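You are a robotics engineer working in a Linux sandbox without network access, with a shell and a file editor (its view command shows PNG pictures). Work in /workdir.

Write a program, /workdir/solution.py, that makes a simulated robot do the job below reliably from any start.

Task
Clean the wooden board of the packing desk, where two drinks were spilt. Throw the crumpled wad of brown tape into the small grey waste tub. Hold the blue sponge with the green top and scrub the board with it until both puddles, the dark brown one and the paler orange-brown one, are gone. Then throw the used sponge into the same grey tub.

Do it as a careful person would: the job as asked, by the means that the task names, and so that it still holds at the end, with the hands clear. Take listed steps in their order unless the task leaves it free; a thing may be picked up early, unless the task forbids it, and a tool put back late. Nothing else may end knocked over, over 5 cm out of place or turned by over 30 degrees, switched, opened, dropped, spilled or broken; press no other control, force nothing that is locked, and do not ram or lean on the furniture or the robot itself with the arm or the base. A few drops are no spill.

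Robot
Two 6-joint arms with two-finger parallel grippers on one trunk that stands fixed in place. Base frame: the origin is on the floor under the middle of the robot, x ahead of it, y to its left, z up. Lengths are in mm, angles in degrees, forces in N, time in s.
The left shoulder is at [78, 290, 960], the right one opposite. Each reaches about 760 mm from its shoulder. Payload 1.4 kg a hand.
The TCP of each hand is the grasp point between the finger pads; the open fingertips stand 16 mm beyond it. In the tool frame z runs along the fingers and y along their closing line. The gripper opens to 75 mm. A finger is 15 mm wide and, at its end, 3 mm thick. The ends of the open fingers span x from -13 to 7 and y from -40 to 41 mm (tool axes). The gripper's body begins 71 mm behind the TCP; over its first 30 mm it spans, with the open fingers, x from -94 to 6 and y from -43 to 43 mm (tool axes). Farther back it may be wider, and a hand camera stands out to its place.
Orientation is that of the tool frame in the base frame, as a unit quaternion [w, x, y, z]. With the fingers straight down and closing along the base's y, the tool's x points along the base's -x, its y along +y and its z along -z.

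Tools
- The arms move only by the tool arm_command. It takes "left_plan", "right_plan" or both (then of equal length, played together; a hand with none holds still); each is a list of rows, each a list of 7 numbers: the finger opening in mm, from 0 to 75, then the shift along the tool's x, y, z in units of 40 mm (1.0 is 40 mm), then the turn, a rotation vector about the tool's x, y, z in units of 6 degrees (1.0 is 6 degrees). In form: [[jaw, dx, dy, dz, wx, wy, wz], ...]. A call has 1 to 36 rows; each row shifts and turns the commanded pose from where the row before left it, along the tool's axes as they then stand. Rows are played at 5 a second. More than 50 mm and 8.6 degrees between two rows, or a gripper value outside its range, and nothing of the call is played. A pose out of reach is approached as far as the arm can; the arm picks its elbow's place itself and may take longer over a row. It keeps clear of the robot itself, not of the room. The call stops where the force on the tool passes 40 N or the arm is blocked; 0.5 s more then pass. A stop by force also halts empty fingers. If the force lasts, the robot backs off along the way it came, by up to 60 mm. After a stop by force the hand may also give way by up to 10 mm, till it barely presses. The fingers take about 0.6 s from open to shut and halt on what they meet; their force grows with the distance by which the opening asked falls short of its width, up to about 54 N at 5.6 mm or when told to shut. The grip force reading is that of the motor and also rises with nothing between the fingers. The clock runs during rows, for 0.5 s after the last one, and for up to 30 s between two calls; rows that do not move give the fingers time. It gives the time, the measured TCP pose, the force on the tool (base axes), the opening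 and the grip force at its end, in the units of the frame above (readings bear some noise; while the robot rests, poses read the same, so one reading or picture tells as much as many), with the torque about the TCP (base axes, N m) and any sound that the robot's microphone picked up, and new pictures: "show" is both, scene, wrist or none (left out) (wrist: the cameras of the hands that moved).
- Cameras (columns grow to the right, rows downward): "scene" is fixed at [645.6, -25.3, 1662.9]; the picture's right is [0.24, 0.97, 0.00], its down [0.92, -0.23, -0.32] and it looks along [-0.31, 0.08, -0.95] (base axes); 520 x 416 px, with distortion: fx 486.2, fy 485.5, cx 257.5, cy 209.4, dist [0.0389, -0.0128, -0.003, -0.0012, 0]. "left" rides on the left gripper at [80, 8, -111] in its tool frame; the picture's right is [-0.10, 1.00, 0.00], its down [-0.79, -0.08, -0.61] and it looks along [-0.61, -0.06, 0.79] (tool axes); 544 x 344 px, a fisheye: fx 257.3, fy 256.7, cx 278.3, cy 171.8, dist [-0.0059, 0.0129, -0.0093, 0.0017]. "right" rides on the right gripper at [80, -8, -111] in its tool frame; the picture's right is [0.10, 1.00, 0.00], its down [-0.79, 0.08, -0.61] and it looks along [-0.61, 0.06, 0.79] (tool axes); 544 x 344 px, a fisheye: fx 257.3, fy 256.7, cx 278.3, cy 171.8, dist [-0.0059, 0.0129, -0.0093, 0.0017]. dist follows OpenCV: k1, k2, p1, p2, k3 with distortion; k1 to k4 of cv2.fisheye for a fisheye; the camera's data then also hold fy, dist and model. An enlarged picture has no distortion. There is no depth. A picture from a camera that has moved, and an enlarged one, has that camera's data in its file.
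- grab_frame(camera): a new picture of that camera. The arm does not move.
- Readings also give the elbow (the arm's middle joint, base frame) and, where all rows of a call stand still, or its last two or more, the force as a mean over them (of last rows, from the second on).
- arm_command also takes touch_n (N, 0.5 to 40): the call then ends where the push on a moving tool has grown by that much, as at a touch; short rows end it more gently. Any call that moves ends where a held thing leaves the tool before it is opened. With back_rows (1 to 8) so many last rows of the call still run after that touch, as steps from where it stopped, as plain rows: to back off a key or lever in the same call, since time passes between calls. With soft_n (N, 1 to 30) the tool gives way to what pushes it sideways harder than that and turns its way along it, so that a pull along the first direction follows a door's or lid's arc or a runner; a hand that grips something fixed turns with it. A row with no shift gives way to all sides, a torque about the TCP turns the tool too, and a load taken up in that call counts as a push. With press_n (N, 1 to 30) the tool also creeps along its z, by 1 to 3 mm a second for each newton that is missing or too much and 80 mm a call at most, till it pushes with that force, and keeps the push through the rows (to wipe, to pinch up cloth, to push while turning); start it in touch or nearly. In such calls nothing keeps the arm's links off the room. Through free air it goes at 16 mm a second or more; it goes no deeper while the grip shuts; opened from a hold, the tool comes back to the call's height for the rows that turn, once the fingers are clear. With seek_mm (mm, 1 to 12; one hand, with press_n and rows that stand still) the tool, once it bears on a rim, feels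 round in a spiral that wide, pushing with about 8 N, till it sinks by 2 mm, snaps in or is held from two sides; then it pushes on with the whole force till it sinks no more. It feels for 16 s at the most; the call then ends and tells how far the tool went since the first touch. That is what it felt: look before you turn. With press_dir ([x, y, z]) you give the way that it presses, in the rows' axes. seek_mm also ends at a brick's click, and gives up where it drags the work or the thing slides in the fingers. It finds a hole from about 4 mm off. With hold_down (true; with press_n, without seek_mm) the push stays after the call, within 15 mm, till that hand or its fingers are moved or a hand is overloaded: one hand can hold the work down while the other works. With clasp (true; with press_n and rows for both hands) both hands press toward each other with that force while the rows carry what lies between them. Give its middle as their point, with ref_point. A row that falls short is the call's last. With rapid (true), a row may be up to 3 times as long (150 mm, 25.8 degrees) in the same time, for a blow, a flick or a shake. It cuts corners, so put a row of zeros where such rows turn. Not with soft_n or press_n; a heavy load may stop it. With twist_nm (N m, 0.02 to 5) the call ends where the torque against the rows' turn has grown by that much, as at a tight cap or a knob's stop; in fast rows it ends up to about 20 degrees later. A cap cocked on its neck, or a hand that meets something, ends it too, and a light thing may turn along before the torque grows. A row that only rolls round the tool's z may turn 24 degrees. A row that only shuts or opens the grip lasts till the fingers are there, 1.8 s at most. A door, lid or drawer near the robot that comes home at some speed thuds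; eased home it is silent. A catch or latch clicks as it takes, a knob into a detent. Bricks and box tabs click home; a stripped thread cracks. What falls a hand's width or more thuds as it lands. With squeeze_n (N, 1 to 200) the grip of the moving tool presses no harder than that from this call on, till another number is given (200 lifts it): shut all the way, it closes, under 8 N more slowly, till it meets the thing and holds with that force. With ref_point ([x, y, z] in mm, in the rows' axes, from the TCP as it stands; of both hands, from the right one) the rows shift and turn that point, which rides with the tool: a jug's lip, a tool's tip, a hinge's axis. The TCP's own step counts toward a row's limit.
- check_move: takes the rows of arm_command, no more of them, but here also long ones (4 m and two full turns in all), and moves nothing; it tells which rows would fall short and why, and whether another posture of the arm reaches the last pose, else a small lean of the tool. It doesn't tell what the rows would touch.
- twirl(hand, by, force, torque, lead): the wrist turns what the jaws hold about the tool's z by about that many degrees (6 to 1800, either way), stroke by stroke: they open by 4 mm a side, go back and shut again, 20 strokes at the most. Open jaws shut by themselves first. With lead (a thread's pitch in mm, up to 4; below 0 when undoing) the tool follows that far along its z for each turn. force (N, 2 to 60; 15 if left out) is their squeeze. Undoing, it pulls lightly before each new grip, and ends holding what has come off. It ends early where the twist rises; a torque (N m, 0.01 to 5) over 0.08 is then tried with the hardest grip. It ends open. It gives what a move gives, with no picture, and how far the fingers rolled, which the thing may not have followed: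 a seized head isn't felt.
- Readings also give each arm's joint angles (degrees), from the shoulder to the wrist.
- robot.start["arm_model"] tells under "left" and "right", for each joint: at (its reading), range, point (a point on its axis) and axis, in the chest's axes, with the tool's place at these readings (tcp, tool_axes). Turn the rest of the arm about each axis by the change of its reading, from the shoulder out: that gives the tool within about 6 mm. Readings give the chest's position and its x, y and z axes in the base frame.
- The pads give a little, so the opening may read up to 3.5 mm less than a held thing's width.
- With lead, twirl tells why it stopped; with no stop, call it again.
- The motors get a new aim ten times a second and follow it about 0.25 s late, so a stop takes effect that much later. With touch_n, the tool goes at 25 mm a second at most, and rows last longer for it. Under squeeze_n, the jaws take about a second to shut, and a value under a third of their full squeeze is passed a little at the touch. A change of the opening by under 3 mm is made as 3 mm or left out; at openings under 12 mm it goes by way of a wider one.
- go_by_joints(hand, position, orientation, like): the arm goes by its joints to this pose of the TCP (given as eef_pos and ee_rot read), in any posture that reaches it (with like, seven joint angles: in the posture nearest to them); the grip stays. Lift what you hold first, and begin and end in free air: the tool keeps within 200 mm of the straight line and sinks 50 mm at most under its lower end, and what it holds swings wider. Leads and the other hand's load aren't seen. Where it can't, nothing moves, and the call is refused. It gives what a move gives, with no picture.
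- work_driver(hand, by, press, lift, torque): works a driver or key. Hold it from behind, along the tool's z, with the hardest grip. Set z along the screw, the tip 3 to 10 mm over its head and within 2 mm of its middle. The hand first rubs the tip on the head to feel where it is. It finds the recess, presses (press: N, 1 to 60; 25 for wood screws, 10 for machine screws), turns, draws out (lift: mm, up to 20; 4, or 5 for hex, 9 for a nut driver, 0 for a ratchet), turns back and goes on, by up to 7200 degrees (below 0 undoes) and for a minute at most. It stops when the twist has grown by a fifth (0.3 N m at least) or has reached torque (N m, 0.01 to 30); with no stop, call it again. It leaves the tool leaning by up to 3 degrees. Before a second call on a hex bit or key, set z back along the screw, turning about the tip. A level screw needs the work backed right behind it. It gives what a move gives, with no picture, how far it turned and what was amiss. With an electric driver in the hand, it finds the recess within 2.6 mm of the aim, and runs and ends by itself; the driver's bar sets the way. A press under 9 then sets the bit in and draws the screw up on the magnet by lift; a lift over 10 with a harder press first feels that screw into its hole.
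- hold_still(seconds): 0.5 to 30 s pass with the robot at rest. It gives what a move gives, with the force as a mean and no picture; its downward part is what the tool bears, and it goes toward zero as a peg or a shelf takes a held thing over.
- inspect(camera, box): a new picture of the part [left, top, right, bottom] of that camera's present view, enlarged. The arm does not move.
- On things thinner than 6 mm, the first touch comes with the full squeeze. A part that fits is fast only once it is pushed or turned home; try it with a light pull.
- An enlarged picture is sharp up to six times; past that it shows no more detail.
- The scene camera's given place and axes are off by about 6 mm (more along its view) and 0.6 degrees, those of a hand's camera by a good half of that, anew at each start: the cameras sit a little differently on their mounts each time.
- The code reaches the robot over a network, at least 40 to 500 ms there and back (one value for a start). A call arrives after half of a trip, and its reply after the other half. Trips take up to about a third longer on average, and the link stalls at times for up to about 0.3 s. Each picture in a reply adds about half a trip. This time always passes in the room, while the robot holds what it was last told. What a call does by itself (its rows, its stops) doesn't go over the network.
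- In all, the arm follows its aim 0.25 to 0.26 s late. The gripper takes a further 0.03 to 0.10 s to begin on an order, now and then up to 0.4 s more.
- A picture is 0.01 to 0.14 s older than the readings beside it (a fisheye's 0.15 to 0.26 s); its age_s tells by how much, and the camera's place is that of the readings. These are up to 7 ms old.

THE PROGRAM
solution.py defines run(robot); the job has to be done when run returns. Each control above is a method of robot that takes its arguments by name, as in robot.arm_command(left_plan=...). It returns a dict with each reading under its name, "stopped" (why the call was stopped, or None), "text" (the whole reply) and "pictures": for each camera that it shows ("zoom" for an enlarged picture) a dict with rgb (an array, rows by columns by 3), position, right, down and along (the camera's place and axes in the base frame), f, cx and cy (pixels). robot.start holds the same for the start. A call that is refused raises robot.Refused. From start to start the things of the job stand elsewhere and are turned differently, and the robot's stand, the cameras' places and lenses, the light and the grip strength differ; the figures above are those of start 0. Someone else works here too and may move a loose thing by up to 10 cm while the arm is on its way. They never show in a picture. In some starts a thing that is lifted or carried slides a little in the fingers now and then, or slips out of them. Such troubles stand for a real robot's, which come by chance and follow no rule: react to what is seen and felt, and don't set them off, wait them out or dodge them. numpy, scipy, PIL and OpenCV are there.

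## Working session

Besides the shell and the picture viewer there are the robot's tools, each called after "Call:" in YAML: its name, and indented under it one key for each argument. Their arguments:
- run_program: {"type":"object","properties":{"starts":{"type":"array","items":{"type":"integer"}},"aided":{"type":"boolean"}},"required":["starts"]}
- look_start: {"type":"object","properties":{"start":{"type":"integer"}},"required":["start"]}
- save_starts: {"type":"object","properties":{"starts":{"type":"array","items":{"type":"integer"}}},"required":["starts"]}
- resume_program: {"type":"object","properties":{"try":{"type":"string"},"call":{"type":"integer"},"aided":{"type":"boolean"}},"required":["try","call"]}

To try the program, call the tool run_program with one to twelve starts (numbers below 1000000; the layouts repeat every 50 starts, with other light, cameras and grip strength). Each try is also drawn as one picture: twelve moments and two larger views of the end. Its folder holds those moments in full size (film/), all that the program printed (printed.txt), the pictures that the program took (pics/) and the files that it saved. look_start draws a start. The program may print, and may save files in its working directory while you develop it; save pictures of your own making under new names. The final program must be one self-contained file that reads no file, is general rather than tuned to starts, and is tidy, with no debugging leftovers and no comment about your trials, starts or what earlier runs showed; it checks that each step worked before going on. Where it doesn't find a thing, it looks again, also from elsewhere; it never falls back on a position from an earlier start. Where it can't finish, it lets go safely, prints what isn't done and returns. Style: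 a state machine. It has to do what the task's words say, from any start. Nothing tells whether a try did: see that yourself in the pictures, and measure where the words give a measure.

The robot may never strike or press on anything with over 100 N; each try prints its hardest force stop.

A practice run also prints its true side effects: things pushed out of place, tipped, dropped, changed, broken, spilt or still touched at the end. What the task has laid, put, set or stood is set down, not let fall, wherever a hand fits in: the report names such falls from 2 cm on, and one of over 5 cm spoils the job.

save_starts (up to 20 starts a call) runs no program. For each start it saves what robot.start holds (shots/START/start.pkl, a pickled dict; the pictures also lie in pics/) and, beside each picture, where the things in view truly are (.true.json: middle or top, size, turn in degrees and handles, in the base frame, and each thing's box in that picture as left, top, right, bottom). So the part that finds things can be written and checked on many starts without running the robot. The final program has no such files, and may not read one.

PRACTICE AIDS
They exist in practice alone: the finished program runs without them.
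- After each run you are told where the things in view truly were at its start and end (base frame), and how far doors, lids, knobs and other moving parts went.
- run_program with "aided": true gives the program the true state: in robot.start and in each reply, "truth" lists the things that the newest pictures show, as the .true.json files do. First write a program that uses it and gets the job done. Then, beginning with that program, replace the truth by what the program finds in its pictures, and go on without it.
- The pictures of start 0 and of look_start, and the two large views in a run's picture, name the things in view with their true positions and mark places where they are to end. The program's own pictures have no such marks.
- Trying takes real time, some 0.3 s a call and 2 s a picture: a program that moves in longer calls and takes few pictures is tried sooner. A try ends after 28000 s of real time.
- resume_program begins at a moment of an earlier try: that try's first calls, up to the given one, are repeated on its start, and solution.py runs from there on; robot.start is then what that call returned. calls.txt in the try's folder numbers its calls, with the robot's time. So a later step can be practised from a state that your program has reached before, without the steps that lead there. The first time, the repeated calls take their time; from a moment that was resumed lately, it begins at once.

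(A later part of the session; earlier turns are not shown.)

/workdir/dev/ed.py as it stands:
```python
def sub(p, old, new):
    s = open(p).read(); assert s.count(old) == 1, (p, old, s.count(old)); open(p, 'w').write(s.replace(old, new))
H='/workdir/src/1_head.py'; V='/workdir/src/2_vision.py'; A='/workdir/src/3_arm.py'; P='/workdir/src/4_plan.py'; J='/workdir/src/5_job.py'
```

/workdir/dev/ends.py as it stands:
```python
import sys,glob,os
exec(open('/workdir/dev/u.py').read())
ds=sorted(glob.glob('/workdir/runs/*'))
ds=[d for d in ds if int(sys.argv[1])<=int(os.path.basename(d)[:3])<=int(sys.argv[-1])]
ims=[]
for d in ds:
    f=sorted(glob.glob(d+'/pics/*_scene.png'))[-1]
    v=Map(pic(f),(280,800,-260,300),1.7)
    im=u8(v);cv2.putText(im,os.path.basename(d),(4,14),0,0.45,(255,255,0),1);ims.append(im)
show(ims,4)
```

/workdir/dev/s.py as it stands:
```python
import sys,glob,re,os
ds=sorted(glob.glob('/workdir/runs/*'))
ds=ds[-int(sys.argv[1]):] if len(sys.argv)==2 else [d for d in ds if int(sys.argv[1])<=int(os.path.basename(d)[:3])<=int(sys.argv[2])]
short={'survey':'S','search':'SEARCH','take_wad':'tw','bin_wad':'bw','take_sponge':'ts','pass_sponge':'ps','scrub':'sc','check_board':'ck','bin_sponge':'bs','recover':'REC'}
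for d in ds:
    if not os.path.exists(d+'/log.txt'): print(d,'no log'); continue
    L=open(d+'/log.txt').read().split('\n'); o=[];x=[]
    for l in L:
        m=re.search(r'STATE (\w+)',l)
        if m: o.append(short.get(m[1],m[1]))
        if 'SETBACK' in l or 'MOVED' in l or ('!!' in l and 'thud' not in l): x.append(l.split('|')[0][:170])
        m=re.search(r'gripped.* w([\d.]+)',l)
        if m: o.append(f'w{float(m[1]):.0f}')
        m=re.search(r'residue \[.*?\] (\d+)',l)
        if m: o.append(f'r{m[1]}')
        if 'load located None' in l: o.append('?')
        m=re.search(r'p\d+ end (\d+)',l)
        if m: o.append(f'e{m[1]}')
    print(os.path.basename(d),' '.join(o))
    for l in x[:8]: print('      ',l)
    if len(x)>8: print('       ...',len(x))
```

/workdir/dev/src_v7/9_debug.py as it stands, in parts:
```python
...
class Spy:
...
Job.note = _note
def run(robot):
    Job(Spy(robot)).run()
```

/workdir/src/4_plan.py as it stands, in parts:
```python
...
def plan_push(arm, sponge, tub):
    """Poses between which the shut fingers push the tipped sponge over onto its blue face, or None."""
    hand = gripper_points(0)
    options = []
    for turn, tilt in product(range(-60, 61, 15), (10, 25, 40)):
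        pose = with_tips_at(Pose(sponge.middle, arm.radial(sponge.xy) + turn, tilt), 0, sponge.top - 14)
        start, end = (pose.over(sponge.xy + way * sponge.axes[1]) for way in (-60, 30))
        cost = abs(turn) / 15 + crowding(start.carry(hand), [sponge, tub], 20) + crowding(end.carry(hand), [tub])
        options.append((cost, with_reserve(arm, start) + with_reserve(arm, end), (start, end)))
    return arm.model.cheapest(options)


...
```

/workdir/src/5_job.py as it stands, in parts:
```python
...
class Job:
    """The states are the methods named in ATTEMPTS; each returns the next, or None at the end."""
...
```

Call:
resume_program:
  try: "032_start61"
  call: 71
  aided: true

```text
start 61: the program crashed; ended at 130 s after 0 calls; force stops 0; side effects: none; picture: runs/035_start61/film.png
truly, at the start (base frame, mm): tape wad middle [512.0, -11.0, 760.0], turned 101.0 degrees; desk waste tub middle [595.0, 90.0, 780.0], turned -55.0 degrees; sponge middle [504.0, 210.0, 766.0]; near dust flap of the y-series carton middle [348.0, 454.0, 867.0], turned to 142.0 degrees (shut 0.0, open 150.0); y-series carton tuck flap middle [471.0, 488.0, 957.0], turned to 18.0 degrees (shut 4.0, open 90.0); y-series carton lid middle [472.0, 486.0, 904.0], turned to 100.0 degrees (shut 0.0, open 175.0); lot k pouch middle [528.0, 420.0, 772.0]; lot k pouch middle [527.0, 420.0, 763.0]; lot k pouch middle [525.0, 418.0, 754.0]; tuck-top y-series carton middle [431.0, 531.0, 801.0], turned -47.0 degrees; protective film middle [632.0, 314.0, 756.0], its own corners [[551.0, 275.0, 756.0], [604.0, 229.0, 756.0], [707.0, 348.0, 756.0], [655.0, 394.0, 756.0]], 100% lying open; filmed phone screen middle [629.0, 311.0, 754.0], turned -41.0 degrees
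truly, at the end (base frame, mm): tape wad middle [619.0, 105.0, 764.0], turned 49.0 degrees; desk waste tub middle [595.0, 90.0, 780.0], turned -55.0 degrees; sponge middle [400.0, 228.0, 783.0]; lot k pouch middle [528.0, 420.0, 772.0]; lot k pouch middle [527.0, 420.0, 763.0]; lot k pouch middle [525.0, 418.0, 754.0]; protective film middle [632.0, 314.0, 756.0], its own corners [[551.0, 275.0, 756.0], [604.0, 229.0, 756.0], [707.0, 348.0, 756.0], [655.0, 394.0, 756.0]], 100% lying open; filmed phone screen middle [629.0, 311.0, 754.0], turned -41.0 degrees
truly, parts that move: near dust flap of the y-series carton turns from 0 (shut) to 150 (open) degrees: 142 at the start, 142 to 142 on the way, 142 at the end; y-series carton tuck flap turns from 4 (shut) to 90 (open) degrees: 18 at the start, 18 to 18 on the way, 18 at the end; y-series carton lid turns from 0 (shut) to 175 (open) degrees: 100 at the start, 100 to 100 on the way, 100 at the end
Traceback (most recent call last):
  File "solution.py", line 1697, in run
    Job(Spy(robot)).run()
    ~~~^^^^^^^^^^^^
  File "solution.py", line 1104, in __init__
    self.left, self.right = Arm(robot, "left"), Arm(robot, "right")
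                            ~~~^^^^^^^^^^^^^^^
  File "solution.py", line 739, in __init__
    self.wood_colour = Map(robot.start["pictures"][side]).wood_colour
                           ~~~~~~~~~~~~~~~~~~~~~~~^^^^^^
KeyError: 'left'
```

```bash
cd /workdir/dev; python3 - <<'E'
from ed import *
D='/workdir/src/9_debug.py'
sub(D,'''def run(robot):
    Job(Spy(robot)).run()''','''def run(robot):
    s = Spy(robot); resumed = robot.start['time_s'] > 1
    if resumed:
        s.start = dict(robot.start, pictures={c: robot.grab_frame(camera=c)['pictures'][c] for c in ('scene', 'left', 'right')})
    job = Job(s); job.attempts['bin_wad'] = int(resumed); job.run()''')
E
sh build.sh
```

```text
(no output)
```

Call:
resume_program:
  try: "032_start61"
  call: 71
  aided: true

```text
start 61: the program ran to its end; ended at 320 s after 91 calls; force stops 0; side effects: none; picture: runs/036_start61/film.png
truly, at the start (base frame, mm): tape wad middle [512.0, -11.0, 760.0], turned 101.0 degrees; desk waste tub middle [595.0, 90.0, 780.0], turned -55.0 degrees; sponge middle [504.0, 210.0, 766.0]; near dust flap of the y-series carton middle [348.0, 454.0, 867.0], turned to 142.0 degrees (shut 0.0, open 150.0); y-series carton tuck flap middle [471.0, 488.0, 957.0], turned to 18.0 degrees (shut 4.0, open 90.0); y-series carton lid middle [472.0, 486.0, 904.0], turned to 100.0 degrees (shut 0.0, open 175.0); lot k pouch middle [528.0, 420.0, 772.0]; lot k pouch middle [527.0, 420.0, 763.0]; lot k pouch middle [525.0, 418.0, 754.0]; tuck-top y-series carton middle [431.0, 531.0, 801.0], turned -47.0 degrees; protective film middle [632.0, 314.0, 756.0], its own corners [[551.0, 275.0, 756.0], [604.0, 229.0, 756.0], [707.0, 348.0, 756.0], [655.0, 394.0, 756.0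]], 100% lying open; filmed phone screen middle [629.0, 311.0, 754.0], turned -41.0 degrees
truly, at the end (base frame, mm): tape wad middle [628.0, 102.0, 765.0], turned 58.0 degrees; desk waste tub middle [595.0, 90.0, 780.0], turned -55.0 degrees; sponge middle [586.0, 83.0, 781.0]; near dust flap of the y-series carton middle [348.0, 454.0, 867.0], turned to 142.0 degrees (shut 0.0, open 150.0); y-series carton lid middle [472.0, 486.0, 904.0], turned to 100.0 degrees (shut 0.0, open 175.0); tuck-top y-series carton middle [431.0, 531.0, 801.0], turned -47.0 degrees; ink pad middle [283.0, 594.0, 756.0], turned -45.0 degrees; lot k pouch middle [528.0, 420.0, 772.0]; far dust flap of the y-series carton middle [513.0, 608.0, 867.0], turned to 142.0 degrees (shut 0.0, open 150.0); lot k pouch middle [527.0, 420.0, 763.0]; lot k pouch middle [525.0, 418.0, 754.0]; rubber stamp middle [346.0, 658.0, 789.0], turned -45.0 degrees; protective film middle [632.0, 314.0, 756.0], its own corners [[551.0, 275.0, 756.0], [604.0, 229.0, 756.0], [707.0, 348.0, 756.0], [655.0, 394.0, 756.0]], 100% lying open; filmed phone screen middle [629.0, 311.0, 754.0], turned -41.0 degrees
truly, parts that move: near dust flap of the y-series carton turns from 0 (shut) to 150 (open) degrees: 142 at the start, 142 to 142 on the way, 142 at the end; y-series carton tuck flap turns from 4 (shut) to 90 (open) degrees: 18 at the start, 18 to 18 on the way, 18 at the end; y-series carton lid turns from 0 (shut) to 175 (open) degrees: 100 at the start, 100 to 100 on the way, 100 at the end; far dust flap of the y-series carton turns from 0 (shut) to 150 (open) degrees: 142 at the start, 142 to 142 on the way, 142 at the end; tester switch turns from -12 (shut) to 12 (open) degrees: -12 at the start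, -12 to -12 on the way, -12 at the end; contact bar turns from 0 (shut) to 110 (open) degrees: 110 at the start, 110 to 110 on the way, 110 at the end; test key slides from 0 (shut) to 2 (open) mm: -0 at the start, -0 to -0 on the way, -0 at the end
Done.
```

```bash
cd /workdir/dev; python3 s.py 1; grep -v '   td' ../runs/036_start61/log.txt | cut -c1-230 | head -14
```

```text
036_start61 S lay_sponge_flat S ts w32 sc sc ck r0 r0 bs S e0 e0
#0 t130 p0 STATE survey 
#2 t130 p2 in tub True False |r [ 269.4 -440.2 1001. ] [-30.2  12.4  -0.5] w0.0 F[-0.8  0.7 -0.5]
#2 t130 p2 survey Box([595.3  83.2] yaw 35 foot 750.0) None None <[431.1  84.7] [ 652.7 -104. ]> |r [ 269.4 -440.2 1001. ] [-30.2  12.4  -0.5] w0.0 F[-0.8  0.7 -0.5]
#2 t130 p2 STATE lay_sponge_flat 
#2 t130 p2 push Pose([452.9 188.4 813. ] [-12.5  10.    0. ]) Pose([380.  241.3 813. ] [-12.5  10.    0. ]) |r [ 269.4 -440.2 1001. ] [-30.2  12.4  -0.5] w0.0 F[-0.8  0.7 -0.5]
#5 t139 p2 down |l [454.9 186.7 813. ] [-12.7  10.4  -0.2] w0.0 F[-0.6  0.5  2.3]
#6 t142 p2 pushed |l [377.8 241.6 804. ] [-12.2   8.9   0.1] w0.0 F[ 6.2 -2.1 -2.8] T:sponge[364. 256. 766.]
#6 t142 p2 STATE survey 
#10 t147 p4 in tub True False |l [ 298.5  390.  1029.5] [20.4 17.5  0.2] w0.0 F[-2.8 -2.3 -3.2]
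#10 t147 p4 survey Box([595.3  83.3] yaw 34 foot 750.0) Box([368.6 249.8] yaw 47 foot 750.0) None <[431.1  84.8] [ 652.7 -104. ]> |l [ 298.5  390.  1029.5] [20.4 17.5  0.2] w0.0 F[-2.8 -2.3 -3.2]
#10 t147 p4 STATE take_sponge 
#15 t154 p8 sponge seen <Box([354.6 255.4] yaw 48 foot 781.0) m0.32 l3.8> |r [326.1 207.4 874. ] [46.4 45.4  0.6] w74.5 F[-2.8 -5.3  1. ]
#18 t158 p10 sponge seen <Box([357.6 254.5] yaw 48 foot 779.9) m0.24 l4.2> |r [351.6 254.7 834.6] [48.6 45.9  3.7] w74.5 F[ 0.2 -0.8  1.7] T:sponge[364. 256. 766.]
   cd -0.86 [0.4 1.8 0.8]
```

```bash
cd /workdir/dev; sed -i 's/0, sponge.top - 14)/0, sponge.top - 11)/' ../src/4_plan.py; sh build.sh
```

```text
(no output)
```

Call:
run_program:
  starts: [63,71,72,73,74,75,76,77,78,79,80,81]
  aided: true

```text
start 63: the program ran to its end; ended at 394 s after 166 calls; force stops 0; side effects: none; picture: runs/037_start63/film.png
truly, at the start (base frame, mm): tape wad middle [463.0, -49.0, 760.0], turned -165.0 degrees; desk waste tub middle [565.0, 59.0, 780.0], turned 129.0 degrees; sponge middle [346.0, 208.0, 766.0]; near dust flap of the y-series carton middle [277.0, 454.0, 867.0], turned to 142.0 degrees (shut 0.0, open 150.0); y-series carton tuck flap middle [400.0, 488.0, 957.0], turned to 18.0 degrees (shut 4.0, open 90.0); y-series carton lid middle [402.0, 486.0, 904.0], turned to 100.0 degrees (shut 0.0, open 175.0); lot k pouch middle [457.0, 420.0, 772.0]; protective film middle [561.0, 314.0, 756.0], its own corners [[481.0, 275.0, 756.0], [533.0, 229.0, 756.0], [636.0, 348.0, 756.0], [584.0, 394.0, 756.0]], 100% lying open; filmed phone screen middle [558.0, 311.0, 754.0], turned -41.0 degrees; lot k pouch middle [456.0, 420.0, 763.0]; lot k pouch middle [455.0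, 418.0, 754.0]; bare phone screen middle [620.0, 246.0, 754.0], turned -48.0 degrees; silicone work mat middle [633.0, 251.0, 751.0], turned -44.0 degrees; tuck-top y-series carton middle [360.0, 530.0, 801.0], turned -47.0 degrees
truly, at the end (base frame, mm): tape wad middle [572.0, 22.0, 765.0], turned -128.0 degrees; desk waste tub middle [565.0, 59.0, 780.0], turned 129.0 degrees; sponge middle [571.0, 59.0, 780.0]; y-series carton tuck flap middle [400.0, 488.0, 957.0], turned to 18.0 degrees (shut 4.0, open 90.0); near dust flap of the y-series carton middle [277.0, 454.0, 867.0], turned to 142.0 degrees (shut 0.0, open 150.0); y-series carton lid middle [402.0, 486.0, 904.0], turned to 100.0 degrees (shut 0.0, open 175.0); tuck-top y-series carton middle [360.0, 530.0, 801.0], turned -47.0 degrees; lot k pouch middle [457.0, 420.0, 772.0]; far dust flap of the y-series carton middle [442.0, 608.0, 867.0], turned to 142.0 degrees (shut 0.0, open 150.0); lot k pouch middle [456.0, 420.0, 763.0]; lot k pouch middle [455.0, 418.0, 754.0]; ink pad middle [212.0, 594.0, 756.0], turned -45.0 degrees; rubber stamp middle [276.0, 658.0, 789.0], turned -45.0 degrees; protective film middle [561.0, 314.0, 756.0], its own corners [[481.0, 275.0, 756.0], [533.0, 229.0, 756.0], [636.0, 348.0, 756.0], [584.0, 394.0, 756.0]], 100% lying open; filmed phone screen middle [558.0, 311.0, 754.0], turned -41.0 degrees
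truly, parts that move: near dust flap of the y-series carton turns from 0 (shut) to 150 (open) degrees: 142 at the start, 142 to 142 on the way, 142 at the end; y-series carton tuck flap turns from 4 (shut) to 90 (open) degrees: 18 at the start, 18 to 18 on the way, 18 at the end; y-series carton lid turns from 0 (shut) to 175 (open) degrees: 100 at the start, 100 to 100 on the way, 100 at the end; far dust flap of the y-series carton turns from 0 (shut) to 150 (open) degrees: 142 at the start, 142 to 142 on the way, 142 at the end; contact bar turns from 0 (shut) to 110 (open) degrees: 110 at the start, 110 to 110 on the way, 110 at the end; tester switch turns from -12 (shut) to 12 (open) degrees: -12 at the start, -12 to -12 on the way, -12 at the end; test key slides from 0 (shut) to 2 (open) mm: -0 at the start, -0 to -0 on the way, -0 at the end
Done.

start 71: the program ran to its end; ended at 231 s after 120 calls; force stops 0; side effects: none; picture: runs/037_start71/film.png
truly, at the start (base frame, mm): tape wad middle [428.0, 96.0, 760.0], turned -146.0 degrees; desk waste tub middle [485.0, 38.0, 780.0], turned 135.0 degrees; sponge middle [368.0, 172.0, 766.0]; near dust flap of the y-series carton middle [242.0, 419.0, 867.0], turned to 142.0 degrees (shut 0.0, open 150.0); y-series carton tuck flap middle [365.0, 452.0, 957.0], turned to 18.0 degrees (shut 4.0, open 90.0); y-series carton lid middle [366.0, 451.0, 904.0], turned to 100.0 degrees (shut 0.0, open 175.0); lot k pouch middle [422.0, 385.0, 772.0]; protective film middle [526.0, 278.0, 756.0], its own corners [[445.0, 239.0, 756.0], [498.0, 194.0, 756.0], [601.0, 313.0, 756.0], [549.0, 358.0, 756.0]], 100% lying open; filmed phone screen middle [523.0, 276.0, 754.0], turned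 -41.0 degrees; lot k pouch middle [421.0, 384.0, 763.0]; lot k pouch middle [420.0, 382.0, 754.0]; bare phone screen middle [585.0, 210.0, 754.0], turned -48.0 degrees; silicone work mat middle [598.0, 216.0, 751.0], turned -44.0 degrees; tuck-top y-series carton middle [325.0, 495.0, 801.0], turned -47.0 degrees; lot h pouch middle [664.0, 144.0, 756.0]
truly, at the end (base frame, mm): tape wad middle [503.0, 38.0, 764.0], turned -163.0 degrees; desk waste tub middle [485.0, 38.0, 780.0], turned 135.0 degrees; sponge middle [474.0, 33.0, 780.0]; y-series carton tuck flap middle [365.0, 452.0, 957.0], turned to 18.0 degrees (shut 4.0, open 90.0); y-series carton lid middle [366.0, 451.0, 904.0], turned to 100.0 degrees (shut 0.0, open 175.0); near dust flap of the y-series carton middle [242.0, 419.0, 867.0], turned to 142.0 degrees (shut 0.0, open 150.0); far dust flap of the y-series carton middle [407.0, 573.0, 867.0], turned to 142.0 degrees (shut 0.0, open 150.0); tuck-top y-series carton middle [325.0, 495.0, 801.0], turned -47.0 degrees; lot k pouch middle [422.0, 385.0, 772.0]; lot k pouch middle [421.0, 384.0, 763.0]; lot k pouch middle [420.0, 382.0, 754.0]; ink pad middle [177.0, 559.0, 756.0], turned -45.0 degrees; rubber stamp middle [240.0, 622.0, 789.0], turned -45.0 degrees; protective film middle [526.0, 278.0, 756.0], its own corners [[445.0, 239.0, 756.0], [498.0, 194.0, 756.0], [601.0, 313.0, 756.0], [549.0, 358.0, 756.0]], 100% lying open; filmed phone screen middle [523.0, 276.0, 754.0], turned -41.0 degrees; kitchen scale tare button middle [593.0, 530.0, 769.0], slid to -0.0 (shut 0.0, open 2.0)
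truly, parts that move: near dust flap of the y-series carton turns from 0 (shut) to 150 (open) degrees: 142 at the start, 142 to 142 on the way, 142 at the end; y-series carton tuck flap turns from 4 (shut) to 90 (open) degrees: 18 at the start, 18 to 18 on the way, 18 at the end; y-series carton lid turns from 0 (shut) to 175 (open) degrees: 100 at the start, 100 to 100 on the way, 100 at the end; far dust flap of the y-series carton turns from 0 (shut) to 150 (open) degrees: 142 at the start, 142 to 142 on the way, 142 at the end; kitchen scale tare button slides from 0 (shut) to 2 (open) mm: -0 at the start, -0 to -0 on the way, -0 at the end; tester switch turns from -12 (shut) to 12 (open) degrees: -12 at the start, -12 to -12 on the way, -12 at the end
Done.

start 72: the program ran to its end; ended at 287 s after 137 calls; force stops 0; side effects: none; picture: runs/037_start72/film.png
truly, at the start (base frame, mm): tape wad middle [490.0, 10.0, 760.0], turned 165.0 degrees; desk waste tub middle [587.0, 35.0, 780.0], turned 45.0 degrees; sponge middle [451.0, 194.0, 766.0]; near dust flap of the y-series carton middle [313.0, 419.0, 867.0], turned to 142.0 degrees (shut 0.0, open 150.0); y-series carton tuck flap middle [436.0, 452.0, 957.0], turned to 18.0 degrees (shut 4.0, open 90.0); y-series carton lid middle [437.0, 451.0, 904.0], turned to 100.0 degrees (shut 0.0, open 175.0); lot k pouch middle [493.0, 385.0, 772.0]; lot k pouch middle [492.0, 384.0, 763.0]; lot k pouch middle [490.0, 382.0, 754.0]; protective film middle [597.0, 278.0, 756.0], its own corners [[516.0, 239.0, 756.0], [568.0, 194.0, 756.0], [672.0, 313.0, 756.0], [620.0, 358.0, 756.0]], 100% lying open; filmed phone screen middle [594.0, 276.0, 754.0], turned -41.0 degrees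; tuck-top y-series carton middle [396.0, 495.0, 801.0], turned -47.0 degrees; bare phone screen middle [655.0, 210.0, 754.0], turned -48.0 degrees; silicone work mat middle [668.0, 216.0, 751.0], turned -44.0 degrees
truly, at the end (base frame, mm): tape wad middle [572.0, 82.0, 761.0], turned -119.0 degrees; desk waste tub middle [587.0, 36.0, 780.0], turned 45.0 degrees; sponge middle [584.0, 21.0, 775.0]; near dust flap of the y-series carton middle [313.0, 419.0, 867.0], turned to 142.0 degrees (shut 0.0, open 150.0); y-series carton tuck flap middle [436.0, 452.0, 957.0], turned to 18.0 degrees (shut 4.0, open 90.0); y-series carton lid middle [437.0, 451.0, 904.0], turned to 100.0 degrees (shut 0.0, open 175.0); tuck-top y-series carton middle [396.0, 495.0, 801.0], turned -47.0 degrees; ink pad middle [247.0, 559.0, 756.0], turned -45.0 degrees; lot k pouch middle [493.0, 385.0, 772.0]; lot k pouch middle [492.0, 384.0, 763.0]; lot k pouch middle [490.0, 382.0, 754.0]; protective film middle [597.0, 278.0, 756.0], its own corners [[516.0, 239.0, 756.0], [568.0, 194.0, 756.0], [672.0, 313.0, 756.0], [620.0, 358.0, 756.0]], 100% lying open; filmed phone screen middle [594.0, 276.0, 754.0], turned -41.0 degrees
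truly, parts that move: near dust flap of the y-series carton turns from 0 (shut) to 150 (open) degrees: 142 at the start, 142 to 142 on the way, 142 at the end; y-series carton tuck flap turns from 4 (shut) to 90 (open) degrees: 18 at the start, 18 to 18 on the way, 18 at the end; y-series carton lid turns from 0 (shut) to 175 (open) degrees: 100 at the start, 100 to 100 on the way, 100 at the end; far dust flap of the y-series carton turns from 0 (shut) to 150 (open) degrees: 142 at the start, 142 to 142 on the way, 142 at the end; contact bar turns from 0 (shut) to 110 (open) degrees: 110 at the start, 110 to 110 on the way, 110 at the end; tester switch turns from -12 (shut) to 12 (open) degrees: -12 at the start, -12 to -12 on the way, -12 at the end
take_wad: the tub is not where it was
Done.

start 73: the program ran to its end; ended at 277 s after 148 calls; force stops 0; side effects: none; picture: runs/037_start73/film.png
truly, at the start (base frame, mm): tape wad middle [482.0, -171.0, 760.0], turned 146.0 degrees; desk waste tub middle [555.0, -9.0, 780.0], turned 122.0 degrees; sponge middle [363.0, 190.0, 766.0]; near dust flap of the y-series carton middle [277.0, 383.0, 867.0], turned to 142.0 degrees (shut 0.0, open 150.0); y-series carton tuck flap middle [400.0, 417.0, 957.0], turned to 18.0 degrees (shut 4.0, open 90.0); y-series carton lid middle [402.0, 416.0, 904.0], turned to 100.0 degrees (shut 0.0, open 175.0); lot k pouch middle [457.0, 350.0, 772.0]; lot k pouch middle [456.0, 349.0, 763.0]; lot k pouch middle [455.0, 347.0, 754.0]; protective film middle [561.0, 243.0, 756.0], its own corners [[481.0, 204.0, 756.0], [533.0, 158.0, 756.0], [636.0, 277.0, 756.0], [584.0, 323.0, 756.0]], 100% lying open; filmed phone screen middle [559.0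, 241.0, 754.0], turned -41.0 degrees
truly, at the end (base frame, mm): tape wad middle [584.0, 25.0, 765.0], turned 81.0 degrees; desk waste tub middle [555.0, -9.0, 780.0], turned 122.0 degrees; sponge middle [552.0, -12.0, 780.0]; y-series carton tuck flap middle [400.0, 417.0, 957.0], turned to 18.0 degrees (shut 4.0, open 90.0); y-series carton lid middle [402.0, 416.0, 904.0], turned to 100.0 degrees (shut 0.0, open 175.0); near dust flap of the y-series carton middle [277.0, 383.0, 867.0], turned to 142.0 degrees (shut 0.0, open 150.0); far dust flap of the y-series carton middle [442.0, 538.0, 867.0], turned to 142.0 degrees (shut 0.0, open 150.0); tuck-top y-series carton middle [360.0, 460.0, 801.0], turned -47.0 degrees; lot k pouch middle [457.0, 350.0, 772.0]; ink pad middle [212.0, 523.0, 756.0], turned -45.0 degrees; lot k pouch middle [456.0, 349.0, 763.0]; rubber stamp middle [276.0, 587.0, 789.0], turned -45.0 degrees; lot k pouch middle [455.0, 347.0, 754.0]; batch card middle [360.0, 672.0, 750.0], turned -45.0 degrees; protective film middle [561.0, 243.0, 756.0], its own corners [[481.0, 204.0, 756.0], [533.0, 158.0, 756.0], [636.0, 277.0, 756.0], [584.0, 323.0, 756.0]], 100% lying open; filmed phone screen middle [559.0, 241.0, 754.0], turned -41.0 degrees
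truly, parts that move: near dust flap of the y-series carton turns from 0 (shut) to 150 (open) degrees: 142 at the start, 142 to 142 on the way, 142 at the end; y-series carton tuck flap turns from 4 (shut) to 90 (open) degrees: 18 at the start, 18 to 18 on the way, 18 at the end; y-series carton lid turns from 0 (shut) to 175 (open) degrees: 100 at the start, 100 to 100 on the way, 100 at the end; far dust flap of the y-series carton turns from 0 (shut) to 150 (open) degrees: 142 at the start, 142 to 142 on the way, 142 at the end; tester switch turns from -12 (shut) to 12 (open) degrees: -12 at the start, -12 to -12 on the way, -12 at the end; contact bar turns from 0 (shut) to 110 (open) degrees: 110 at the start, 110 to 110 on the way, 110 at the end
bin_wad: the right hand is empty
Done.

start 74: the program ran to its end; ended at 384 s after 166 calls; force stops 1, the hardest at 40 N; side effects: none; picture: runs/037_start74/film.png
truly, at the start (base frame, mm): tape wad middle [559.0, -62.0, 760.0], turned 129.0 degrees; desk waste tub middle [673.0, 13.0, 780.0], turned -41.0 degrees; sponge middle [591.0, 122.0, 766.0]; near dust flap of the y-series carton middle [383.0, 419.0, 867.0], turned to 142.0 degrees (shut 0.0, open 150.0); y-series carton tuck flap middle [507.0, 452.0, 957.0], turned to 18.0 degrees (shut 4.0, open 90.0); y-series carton lid middle [508.0, 451.0, 904.0], turned to 100.0 degrees (shut 0.0, open 175.0)
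truly, at the end (base frame, mm): tape wad middle [671.0, 63.0, 764.0], turned -136.0 degrees; desk waste tub middle [673.0, 13.0, 780.0], turned -41.0 degrees; sponge middle [675.0, 15.0, 770.0]; near dust flap of the y-series carton middle [383.0, 419.0, 867.0], turned to 142.0 degrees (shut 0.0, open 150.0); y-series carton tuck flap middle [507.0, 452.0, 957.0], turned to 18.0 degrees (shut 4.0, open 90.0); y-series carton lid middle [508.0, 451.0, 904.0], turned to 100.0 degrees (shut 0.0, open 175.0); tuck-top y-series carton middle [466.0, 495.0, 801.0], turned -47.0 degrees; ink pad middle [318.0, 559.0, 756.0], turned -45.0 degrees; far dust flap of the y-series carton middle [548.0, 573.0, 867.0], turned to 142.0 degrees (shut 0.0, open 150.0); rubber stamp middle [382.0, 622.0, 789.0], turned -45.0 degrees; lot k pouch middle [563.0, 385.0, 772.0]; lot k pouch middle [562.0, 384.0, 763.0]; lot k pouch middle [561.0, 382.0, 754.0]
truly, parts that move: near dust flap of the y-series carton turns from 0 (shut) to 150 (open) degrees: 142 at the start, 142 to 142 on the way, 142 at the end; y-series carton tuck flap turns from 4 (shut) to 90 (open) degrees: 18 at the start, 18 to 18 on the way, 18 at the end; y-series carton lid turns from 0 (shut) to 175 (open) degrees: 100 at the start, 100 to 100 on the way, 100 at the end; far dust flap of the y-series carton turns from 0 (shut) to 150 (open) degrees: 142 at the start, 142 to 142 on the way, 142 at the end; contact bar turns from 0 (shut) to 110 (open) degrees: 110 at the start, 110 to 110 on the way, 110 at the end; tester switch turns from -12 (shut) to 12 (open) degrees: -12 at the start, -12 to -12 on the way, -12 at the end; test key slides from 0 (shut) to 2 (open) mm: -0 at the start, -0 to -0 on the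 way, -0 at the end
take_wad: the tub is not where it was
pass_sponge: the left arm stopped: stopped in row 1 (left hand): the force on the tool passed its limit at 40 N (the readings are from after the stop); the commanded pose is now the measured one
Done.

start 75: the program ran to its end; ended at 267 s after 136 calls; force stops 0; side effects: none; picture: runs/037_start75/film.png
truly, at the start (base frame, mm): tape wad middle [507.0, -85.0, 760.0], turned 8.0 degrees; desk waste tub middle [552.0, 0.0, 780.0], turned 45.0 degrees; sponge middle [364.0, 147.0, 766.0]; near dust flap of the y-series carton middle [277.0, 383.0, 867.0], turned to 142.0 degrees (shut 0.0, open 150.0); y-series carton tuck flap middle [400.0, 417.0, 957.0], turned to 18.0 degrees (shut 4.0, open 90.0); y-series carton lid middle [402.0, 416.0, 904.0], turned to 100.0 degrees (shut 0.0, open 175.0); lot k pouch middle [457.0, 350.0, 772.0]; lot k pouch middle [456.0, 349.0, 763.0]; lot k pouch middle [455.0, 347.0, 754.0]; protective film middle [561.0, 243.0, 756.0], its own corners [[481.0, 204.0, 756.0], [533.0, 158.0, 756.0], [636.0, 277.0, 756.0], [584.0, 323.0, 756.0]], 100% lying open; filmed phone screen middle [559.0, 241.0, 754.0], turned -41.0 degrees
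truly, at the end (base frame, mm): tape wad middle [560.0, 38.0, 764.0], turned -43.0 degrees; desk waste tub middle [551.0, 0.0, 780.0], turned 45.0 degrees; sponge middle [544.0, -4.0, 770.0]; lot k pouch middle [457.0, 350.0, 772.0]; lot k pouch middle [456.0, 349.0, 763.0]; lot k pouch middle [455.0, 347.0, 754.0]; protective film middle [561.0, 243.0, 756.0], its own corners [[481.0, 204.0, 756.0], [533.0, 158.0, 756.0], [636.0, 277.0, 756.0], [584.0, 323.0, 756.0]], 100% lying open; filmed phone screen middle [559.0, 241.0, 754.0], turned -41.0 degrees
truly, parts that move: near dust flap of the y-series carton turns from 0 (shut) to 150 (open) degrees: 142 at the start, 142 to 142 on the way, 142 at the end; y-series carton tuck flap turns from 4 (shut) to 90 (open) degrees: 18 at the start, 18 to 18 on the way, 18 at the end; y-series carton lid turns from 0 (shut) to 175 (open) degrees: 100 at the start, 100 to 100 on the way, 100 at the end; far dust flap of the y-series carton turns from 0 (shut) to 150 (open) degrees: 142 at the start, 142 to 142 on the way, 142 at the end; contact bar turns from 0 (shut) to 110 (open) degrees: 110 at the start, 110 to 110 on the way, 110 at the end
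Done.

start 76: the program ran to its end; ended at 261 s after 135 calls; force stops 0; side effects: none; picture: runs/037_start76/film.png
truly, at the start (base frame, mm): tape wad middle [456.0, 1.0, 760.0], turned 26.0 degrees; desk waste tub middle [568.0, 21.0, 780.0], turned -133.0 degrees; sponge middle [370.0, 205.0, 766.0]; near dust flap of the y-series carton middle [312.0, 419.0, 867.0], turned to 142.0 degrees (shut 0.0, open 150.0); y-series carton tuck flap middle [436.0, 452.0, 957.0], turned to 18.0 degrees (shut 4.0, open 90.0); y-series carton lid middle [437.0, 451.0, 904.0], turned to 100.0 degrees (shut 0.0, open 175.0)
truly, at the end (base frame, mm): tape wad middle [623.0, 27.0, 765.0], turned -37.0 degrees; desk waste tub middle [572.0, 24.0, 780.0], turned -130.0 degrees; sponge middle [566.0, 19.0, 770.0]; near dust flap of the y-series carton middle [312.0, 419.0, 867.0], turned to 142.0 degrees (shut 0.0, open 150.0); y-series carton tuck flap middle [436.0, 452.0, 957.0], turned to 18.0 degrees (shut 4.0, open 90.0); y-series carton lid middle [437.0, 451.0, 904.0], turned to 100.0 degrees (shut 0.0, open 175.0); tuck-top y-series carton middle [396.0, 495.0, 801.0], turned -47.0 degrees; ink pad middle [247.0, 559.0, 756.0], turned -45.0 degrees; lot k pouch middle [493.0, 385.0, 772.0]; lot k pouch middle [492.0, 384.0, 763.0]; lot k pouch middle [490.0, 382.0, 754.0]; protective film middle [597.0, 278.0, 756.0], its own corners [[516.0, 239.0, 756.0], [568.0, 194.0, 756.0], [672.0, 313.0, 756.0], [619.0, 358.0, 756.0]], 100% lying open; filmed phone screen middle [594.0, 276.0, 754.0], turned -41.0 degrees
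truly, parts that move: near dust flap of the y-series carton turns from 0 (shut) to 150 (open) degrees: 142 at the start, 142 to 142 on the way, 142 at the end; y-series carton tuck flap turns from 4 (shut) to 90 (open) degrees: 18 at the start, 18 to 18 on the way, 18 at the end; y-series carton lid turns from 0 (shut) to 175 (open) degrees: 100 at the start, 100 to 100 on the way, 100 at the end; far dust flap of the y-series carton turns from 0 (shut) to 150 (open) degrees: 142 at the start, 142 to 142 on the way, 142 at the end; contact bar turns from 0 (shut) to 110 (open) degrees: 110 at the start, 110 to 110 on the way, 110 at the end; tester switch turns from -12 (shut) to 12 (open) degrees: -12 at the start, -12 to -12 on the way, -12 at the end
Done.

start 77: the program ran to its end; ended at 658 s after 269 calls; force stops 0; side effects: none; picture: runs/037_start77/film.png
truly, at the start (base frame, mm): tape wad middle [490.0, -87.0, 760.0], turned 144.0 degrees; desk waste tub middle [587.0, 36.0, 780.0], turned 45.0 degrees; sponge middle [485.0, 146.0, 766.0]; near dust flap of the y-series carton middle [312.0, 419.0, 867.0], turned to 142.0 degrees (shut 0.0, open 150.0); y-series carton tuck flap middle [436.0, 452.0, 957.0], turned to 18.0 degrees (shut 4.0, open 90.0); y-series carton lid middle [437.0, 451.0, 904.0], turned to 100.0 degrees (shut 0.0, open 175.0); lot k pouch middle [493.0, 385.0, 772.0]; lot k pouch middle [492.0, 384.0, 763.0]; lot k pouch middle [490.0, 382.0, 754.0]; protective film middle [597.0, 278.0, 756.0], its own corners [[516.0, 239.0, 756.0], [568.0, 194.0, 756.0], [672.0, 313.0, 756.0], [619.0, 358.0, 756.0]], 100% lying open; filmed phone screen middle [594.0, 276.0, 754.0], turned -41.0 degrees;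 bare phone screen middle [655.0, 210.0, 754.0], turned -48.0 degrees; tuck-top y-series carton middle [396.0, 495.0, 801.0], turned -47.0 degrees; silicone work mat middle [668.0, 216.0, 751.0], turned -44.0 degrees
truly, at the end (base frame, mm): tape wad middle [559.0, 32.0, 765.0], turned -148.0 degrees; desk waste tub middle [587.0, 36.0, 780.0], turned 45.0 degrees; sponge middle [594.0, 43.0, 782.0]; lot k pouch middle [493.0, 385.0, 772.0]; lot k pouch middle [492.0, 384.0, 763.0]; lot k pouch middle [490.0, 382.0, 754.0]; protective film middle [597.0, 278.0, 756.0], its own corners [[516.0, 239.0, 756.0], [568.0, 194.0, 756.0], [672.0, 313.0, 756.0], [619.0, 358.0, 756.0]], 100% lying open; filmed phone screen middle [594.0, 276.0, 754.0], turned -41.0 degrees
truly, parts that move: near dust flap of the y-series carton turns from 0 (shut) to 150 (open) degrees: 142 at the start, 142 to 142 on the way, 142 at the end; y-series carton tuck flap turns from 4 (shut) to 90 (open) degrees: 18 at the start, 18 to 18 on the way, 18 at the end; y-series carton lid turns from 0 (shut) to 175 (open) degrees: 100 at the start, 100 to 100 on the way, 100 at the end; far dust flap of the y-series carton turns from 0 (shut) to 150 (open) degrees: 142 at the start, 142 to 142 on the way, 142 at the end; contact bar turns from 0 (shut) to 110 (open) degrees: 110 at the start, 110 to 110 on the way, 110 at the end; kitchen scale tare button slides from 0 (shut) to 2 (open) mm: -0 at the start, -0 to -0 on the way, -0 at the end; printer switch turns from -12 (shut) to 12 (open) degrees: -12 at the start, -12 to -12 on the way, -12 at the end; tester switch turns from -12 (shut) to 12 (open) degrees: -12 at the start, -12 to -12 on the way, -12 at the end
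Not done: the board is not clean

start 78: the program ran to its end; ended at 232 s after 109 calls; force stops 0; side effects: none; picture: runs/037_start78/film.png
truly, at the start (base frame, mm): tape wad middle [529.0, -103.0, 760.0], turned -132.0 degrees; desk waste tub middle [596.0, 24.0, 780.0], turned 143.0 degrees; sponge middle [469.0, 160.0, 766.0]; near dust flap of the y-series carton middle [312.0, 419.0, 867.0], turned to 142.0 degrees (shut 0.0, open 150.0); y-series carton tuck flap middle [436.0, 452.0, 957.0], turned to 18.0 degrees (shut 4.0, open 90.0); y-series carton lid middle [437.0, 451.0, 904.0], turned to 100.0 degrees (shut 0.0, open 175.0); lot k pouch middle [493.0, 385.0, 772.0]; lot k pouch middle [492.0, 384.0, 763.0]; lot k pouch middle [490.0, 382.0, 754.0]; protective film middle [597.0, 278.0, 756.0], its own corners [[516.0, 239.0, 756.0], [568.0, 194.0, 756.0], [672.0, 313.0, 756.0], [619.0, 358.0, 756.0]], 100% lying open; filmed phone screen middle [594.0, 276.0, 754.0], turned -41.0 degrees; tuck-top y-series carton middle [396.0, 495.0, 801.0], turned -47.0 degrees; bare phone screen middle [655.0, 210.0, 754.0], turned -48.0 degrees; silicone work mat middle [668.0, 216.0, 751.0], turned -44.0 degrees
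truly, at the end (base frame, mm): tape wad middle [612.0, 5.0, 764.0], turned -174.0 degrees; desk waste tub middle [596.0, 24.0, 780.0], turned 143.0 degrees; sponge middle [597.0, 23.0, 779.0]; near dust flap of the y-series carton middle [312.0, 419.0, 867.0], turned to 142.0 degrees (shut 0.0, open 150.0); y-series carton tuck flap middle [436.0, 452.0, 957.0], turned to 18.0 degrees (shut 4.0, open 90.0); y-series carton lid middle [437.0, 451.0, 904.0], turned to 100.0 degrees (shut 0.0, open 175.0); tuck-top y-series carton middle [396.0, 495.0, 801.0], turned -47.0 degrees; far dust flap of the y-series carton middle [478.0, 573.0, 867.0], turned to 142.0 degrees (shut 0.0, open 150.0); lot k pouch middle [493.0, 385.0, 772.0]; ink pad middle [247.0, 559.0, 756.0], turned -45.0 degrees; lot k pouch middle [492.0, 384.0, 763.0]; lot k pouch middle [490.0, 382.0, 754.0]; rubber stamp middle [311.0, 622.0, 789.0], turned -45.0 degrees; protective film middle [597.0, 278.0, 756.0], its own corners [[516.0, 239.0, 756.0], [568.0, 194.0, 756.0], [672.0, 313.0, 756.0], [619.0, 358.0, 756.0]], 100% lying open; filmed phone screen middle [594.0, 276.0, 754.0], turned -41.0 degrees; batch card middle [396.0, 707.0, 750.0], turned -45.0 degrees
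truly, parts that move: near dust flap of the y-series carton turns from 0 (shut) to 150 (open) degrees: 142 at the start, 142 to 142 on the way, 142 at the end; y-series carton tuck flap turns from 4 (shut) to 90 (open) degrees: 18 at the start, 18 to 18 on the way, 18 at the end; y-series carton lid turns from 0 (shut) to 175 (open) degrees: 100 at the start, 100 to 100 on the way, 100 at the end; far dust flap of the y-series carton turns from 0 (shut) to 150 (open) degrees: 142 at the start, 142 to 142 on the way, 142 at the end; tester switch turns from -12 (shut) to 12 (open) degrees: -12 at the start, -12 to -12 on the way, -12 at the end; contact bar turns from 0 (shut) to 110 (open) degrees: 110 at the start, 110 to 110 on the way, 110 at the end
Done.

start 79: the program ran to its end; ended at 349 s after 171 calls; force stops 0; side effects: none; picture: runs/037_start79/film.png
truly, at the start (base frame, mm): tape wad middle [489.0, -40.0, 760.0], turned -31.0 degrees; desk waste tub middle [622.0, 54.0, 780.0], turned -28.0 degrees; sponge middle [445.0, 256.0, 766.0]; near dust flap of the y-series carton middle [348.0, 454.0, 867.0], turned to 142.0 degrees (shut 0.0, open 150.0); y-series carton tuck flap middle [471.0, 488.0, 957.0], turned to 18.0 degrees (shut 4.0, open 90.0); y-series carton lid middle [472.0, 486.0, 904.0], turned to 100.0 degrees (shut 0.0, open 175.0); lot k pouch middle [528.0, 420.0, 772.0]; lot k pouch middle [527.0, 420.0, 763.0]; lot k pouch middle [525.0, 418.0, 754.0]; tuck-top y-series carton middle [431.0, 531.0, 801.0], turned -47.0 degrees; protective film middle [632.0, 314.0, 756.0], its own corners [[551.0, 275.0, 756.0], [604.0, 229.0, 756.0], [707.0, 348.0, 756.0], [655.0, 394.0, 756.0]], 100% lying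 open; filmed phone screen middle [629.0, 311.0, 754.0], turned -41.0 degrees
truly, at the end (base frame, mm): tape wad middle [666.0, 87.0, 765.0], turned 14.0 degrees; desk waste tub middle [623.0, 60.0, 780.0], turned -26.0 degrees; sponge middle [610.0, 57.0, 779.0]; near dust flap of the y-series carton middle [348.0, 454.0, 867.0], turned to 142.0 degrees (shut 0.0, open 150.0); y-series carton tuck flap middle [471.0, 488.0, 957.0], turned to 18.0 degrees (shut 4.0, open 90.0); y-series carton lid middle [472.0, 486.0, 904.0], turned to 100.0 degrees (shut 0.0, open 175.0); tuck-top y-series carton middle [431.0, 531.0, 801.0], turned -47.0 degrees; ink pad middle [283.0, 594.0, 756.0], turned -45.0 degrees; lot k pouch middle [528.0, 420.0, 772.0]; far dust flap of the y-series carton middle [513.0, 608.0, 867.0], turned to 142.0 degrees (shut 0.0, open 150.0); lot k pouch middle [527.0, 420.0, 763.0]; lot k pouch middle [525.0, 418.0, 754.0]; rubber stamp middle [346.0, 658.0, 789.0], turned -45.0 degrees; protective film middle [632.0, 314.0, 756.0], its own corners [[551.0, 275.0, 756.0], [604.0, 229.0, 756.0], [707.0, 348.0, 756.0], [655.0, 394.0, 756.0]], 100% lying open; filmed phone screen middle [629.0, 311.0, 754.0], turned -41.0 degrees
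truly, parts that move: near dust flap of the y-series carton turns from 0 (shut) to 150 (open) degrees: 142 at the start, 142 to 142 on the way, 142 at the end; y-series carton tuck flap turns from 4 (shut) to 90 (open) degrees: 18 at the start, 18 to 18 on the way, 18 at the end; y-series carton lid turns from 0 (shut) to 175 (open) degrees: 100 at the start, 100 to 100 on the way, 100 at the end; far dust flap of the y-series carton turns from 0 (shut) to 150 (open) degrees: 142 at the start, 142 to 142 on the way, 142 at the end; contact bar turns from 0 (shut) to 110 (open) degrees: 110 at the start, 110 to 110 on the way, 110 at the end; tester switch turns from -12 (shut) to 12 (open) degrees: -12 at the start, -12 to -12 on the way, -12 at the end
Done.

start 80: the program ran to its end; ended at 293 s after 155 calls; force stops 0; side effects: none; picture: runs/037_start80/film.png
truly, at the start (base frame, mm): tape wad middle [467.0, -98.0, 760.0], turned -50.0 degrees; desk waste tub middle [593.0, -32.0, 780.0], turned 48.0 degrees; sponge middle [380.0, 151.0, 766.0]; near dust flap of the y-series carton middle [312.0, 348.0, 867.0], turned to 142.0 degrees (shut 0.0, open 150.0); y-series carton tuck flap middle [436.0, 381.0, 957.0], turned to 18.0 degrees (shut 4.0, open 90.0); y-series carton lid middle [437.0, 380.0, 904.0], turned to 100.0 degrees (shut 0.0, open 175.0); lot k pouch middle [493.0, 314.0, 772.0]; lot k pouch middle [492.0, 314.0, 763.0]; lot k pouch middle [490.0, 312.0, 754.0]; tuck-top y-series carton middle [396.0, 424.0, 801.0], turned -47.0 degrees; protective film middle [597.0, 207.0, 756.0], its own corners [[516.0, 168.0, 756.0], [568.0, 123.0, 756.0], [672.0, 242.0, 756.0], [619.0, 287.0, 756.0]], 100% lying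 open; filmed phone screen middle [594.0, 205.0, 754.0], turned -41.0 degrees
truly, at the end (base frame, mm): desk waste tub middle [593.0, -32.0, 780.0], turned 48.0 degrees; sponge middle [600.0, -35.0, 783.0]; lot k pouch middle [493.0, 314.0, 772.0]; lot k pouch middle [492.0, 314.0, 763.0]; lot k pouch middle [490.0, 312.0, 754.0]; protective film middle [597.0, 207.0, 756.0], its own corners [[516.0, 168.0, 756.0], [568.0, 123.0, 756.0], [672.0, 242.0, 756.0], [619.0, 287.0, 756.0]], 100% lying open; filmed phone screen middle [594.0, 205.0, 754.0], turned -41.0 degrees
truly, parts that move: near dust flap of the y-series carton turns from 0 (shut) to 150 (open) degrees: 142 at the start, 142 to 142 on the way, 142 at the end; y-series carton tuck flap turns from 4 (shut) to 90 (open) degrees: 18 at the start, 18 to 18 on the way, 18 at the end; y-series carton lid turns from 0 (shut) to 175 (open) degrees: 100 at the start, 100 to 100 on the way, 100 at the end; far dust flap of the y-series carton turns from 0 (shut) to 150 (open) degrees: 142 at the start, 142 to 142 on the way, 142 at the end; contact bar turns from 0 (shut) to 110 (open) degrees: 110 at the start, 110 to 110 on the way, 110 at the end; tester switch turns from -12 (shut) to 12 (open) degrees: -12 at the start, -12 to -12 on the way, -12 at the end
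take_wad: the tub is not where it was
Done.

start 81: the program ran to its end; ended at 400 s after 231 calls; force stops 0; side effects: none; picture: runs/037_start81/film.png
truly, at the start (base frame, mm): tape wad middle [628.0, -66.0, 760.0], turned -99.0 degrees; desk waste tub middle [658.0, 35.0, 780.0], turned 45.0 degrees; sponge middle [579.0, 138.0, 766.0]; near dust flap of the y-series carton middle [383.0, 419.0, 867.0], turned to 142.0 degrees (shut 0.0, open 150.0); y-series carton tuck flap middle [507.0, 452.0, 957.0], turned to 18.0 degrees (shut 4.0, open 90.0)
truly, at the end (base frame, mm): tape wad middle [613.0, 53.0, 762.0], turned -113.0 degrees; desk waste tub middle [658.0, 36.0, 780.0], turned 45.0 degrees; sponge middle [655.0, 49.0, 780.0]; near dust flap of the y-series carton middle [383.0, 419.0, 867.0], turned to 142.0 degrees (shut 0.0, open 150.0); y-series carton tuck flap middle [507.0, 452.0, 957.0], turned to 18.0 degrees (shut 4.0, open 90.0); y-series carton lid middle [508.0, 451.0, 904.0], turned to 100.0 degrees (shut 0.0, open 175.0); tuck-top y-series carton middle [467.0, 495.0, 801.0], turned -47.0 degrees; ink pad middle [318.0, 559.0, 756.0], turned -45.0 degrees; far dust flap of the y-series carton middle [549.0, 573.0, 867.0], turned to 142.0 degrees (shut 0.0, open 150.0); rubber stamp middle [382.0, 622.0, 789.0], turned -45.0 degrees; lot k pouch middle [564.0, 385.0, 772.0]; lot k pouch middle [563.0, 384.0, 763.0]; lot k pouch middle [561.0, 382.0, 754.0]
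truly, parts that move: near dust flap of the y-series carton turns from 0 (shut) to 150 (open) degrees: 142 at the start, 142 to 142 on the way, 142 at the end; y-series carton tuck flap turns from 4 (shut) to 90 (open) degrees: 18 at the start, 18 to 18 on the way, 18 at the end; y-series carton lid turns from 0 (shut) to 175 (open) degrees: 100 at the start, 100 to 100 on the way, 100 at the end; far dust flap of the y-series carton turns from 0 (shut) to 150 (open) degrees: 142 at the start, 142 to 142 on the way, 142 at the end; tester switch turns from -12 (shut) to 12 (open) degrees: -12 at the start, -12 to -12 on the way, -12 at the end; contact bar turns from 0 (shut) to 110 (open) degrees: 110 at the start, 110 to 110 on the way, 110 at the end
take_wad: the wad is not where it was
take_wad: the wad is not where it was
take_wad: the wad is not where it was
take_wad: the wad is not where it was
take_wad: the wad is not where it was
take_wad: the wad is not where it was
Done.
```

```bash
cd /workdir/dev; python3 s.py 37 37; python3 ends.py 37
```

```text
037_start63 S tw w25 bw S ts ps w34 S ts w31 sc sc ck r125 r0 sc ck r0 r0 bs S e0 e0
037_start71 S tw w25 bw S ts w32 sc sc ck r0 r0 bs S e0 e0
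037_start72 S tw REC S tw w27 bw S ts w34 sc sc ck r0 r0 bs S e0 e0
       #15 t28 p4 SETBACK the tub is not where it was 
037_start73 S tw w33 bw REC S tw w26 bw S ts w31 sc sc ck r0 r0 bs S e0 e0
       #27 t41 p8 SETBACK the right hand is empty 
037_start74 S tw REC S tw w25 bw S ts ps REC S ts ps w30 S ts w32 sc sc ck r0 r0 bs S e0 e0
       #5 t14 p2 SETBACK the tub is not where it was 
         !! 54 stopped in row 1 (left hand): the force on the tool passed its limit at 40 N (the readings are from after the stop); the commanded pose is now the measured one
       #54 t111 p17 SETBACK the left arm stopped: stopped in row 1 (left hand): the force on the tool passed its limit at 40 N (the readings are from after the stop); the comman
037_start75 S tw w24 bw S ts ps w33 S ts w31 sc sc ck r0 r0 bs S e0 e0
037_start76 S tw w25 bw S ts w32 sc sc ck r0 r0 bs S SEARCH e0 e0
037_start77 S tw w25 bw S ts ps w34 S ts w32 sc sc ck r0 r17 sc ck r21 r0 sc ck r16 r0 sc ck r21 r0 sc ck r22 r0 sc ck r23 r0 bs S e0 e0
037_start78 S tw w25 bw S ts w33 sc sc ck r0 r0 bs S e0 e0
037_start79 S tw w25 bw S ts ps w34 S ts w33 sc sc ck r0 r70 sc ck r0 r0 bs S e0 e0
037_start80 S tw REC S tw w24 bw S ts ps w35 S ts w33 sc sc ck r0 r0 bs S e0 e0
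       #5 t13 p2 SETBACK the tub is not where it was 
037_start81 S tw w24 bw S SEARCH tw REC S SEARCH tw REC S SEARCH tw REC S SEARCH tw REC S SEARCH tw REC S SEARCH tw REC S ts ps w34 S ts w34 sc sc ck r0 r0 bs S e0 e0
       #44 t72 p17 SETBACK the wad is not where it was 
       #57 t91 p25 SETBACK the wad is not where it was 
       #70 t111 p33 SETBACK the wad is not where it was 
       #83 t130 p41 SETBACK the wad is not where it was 
       #96 t150 p49 SETBACK the wad is not where it was 
       #109 t170 p57 SETBACK the wad is not where it was 
```

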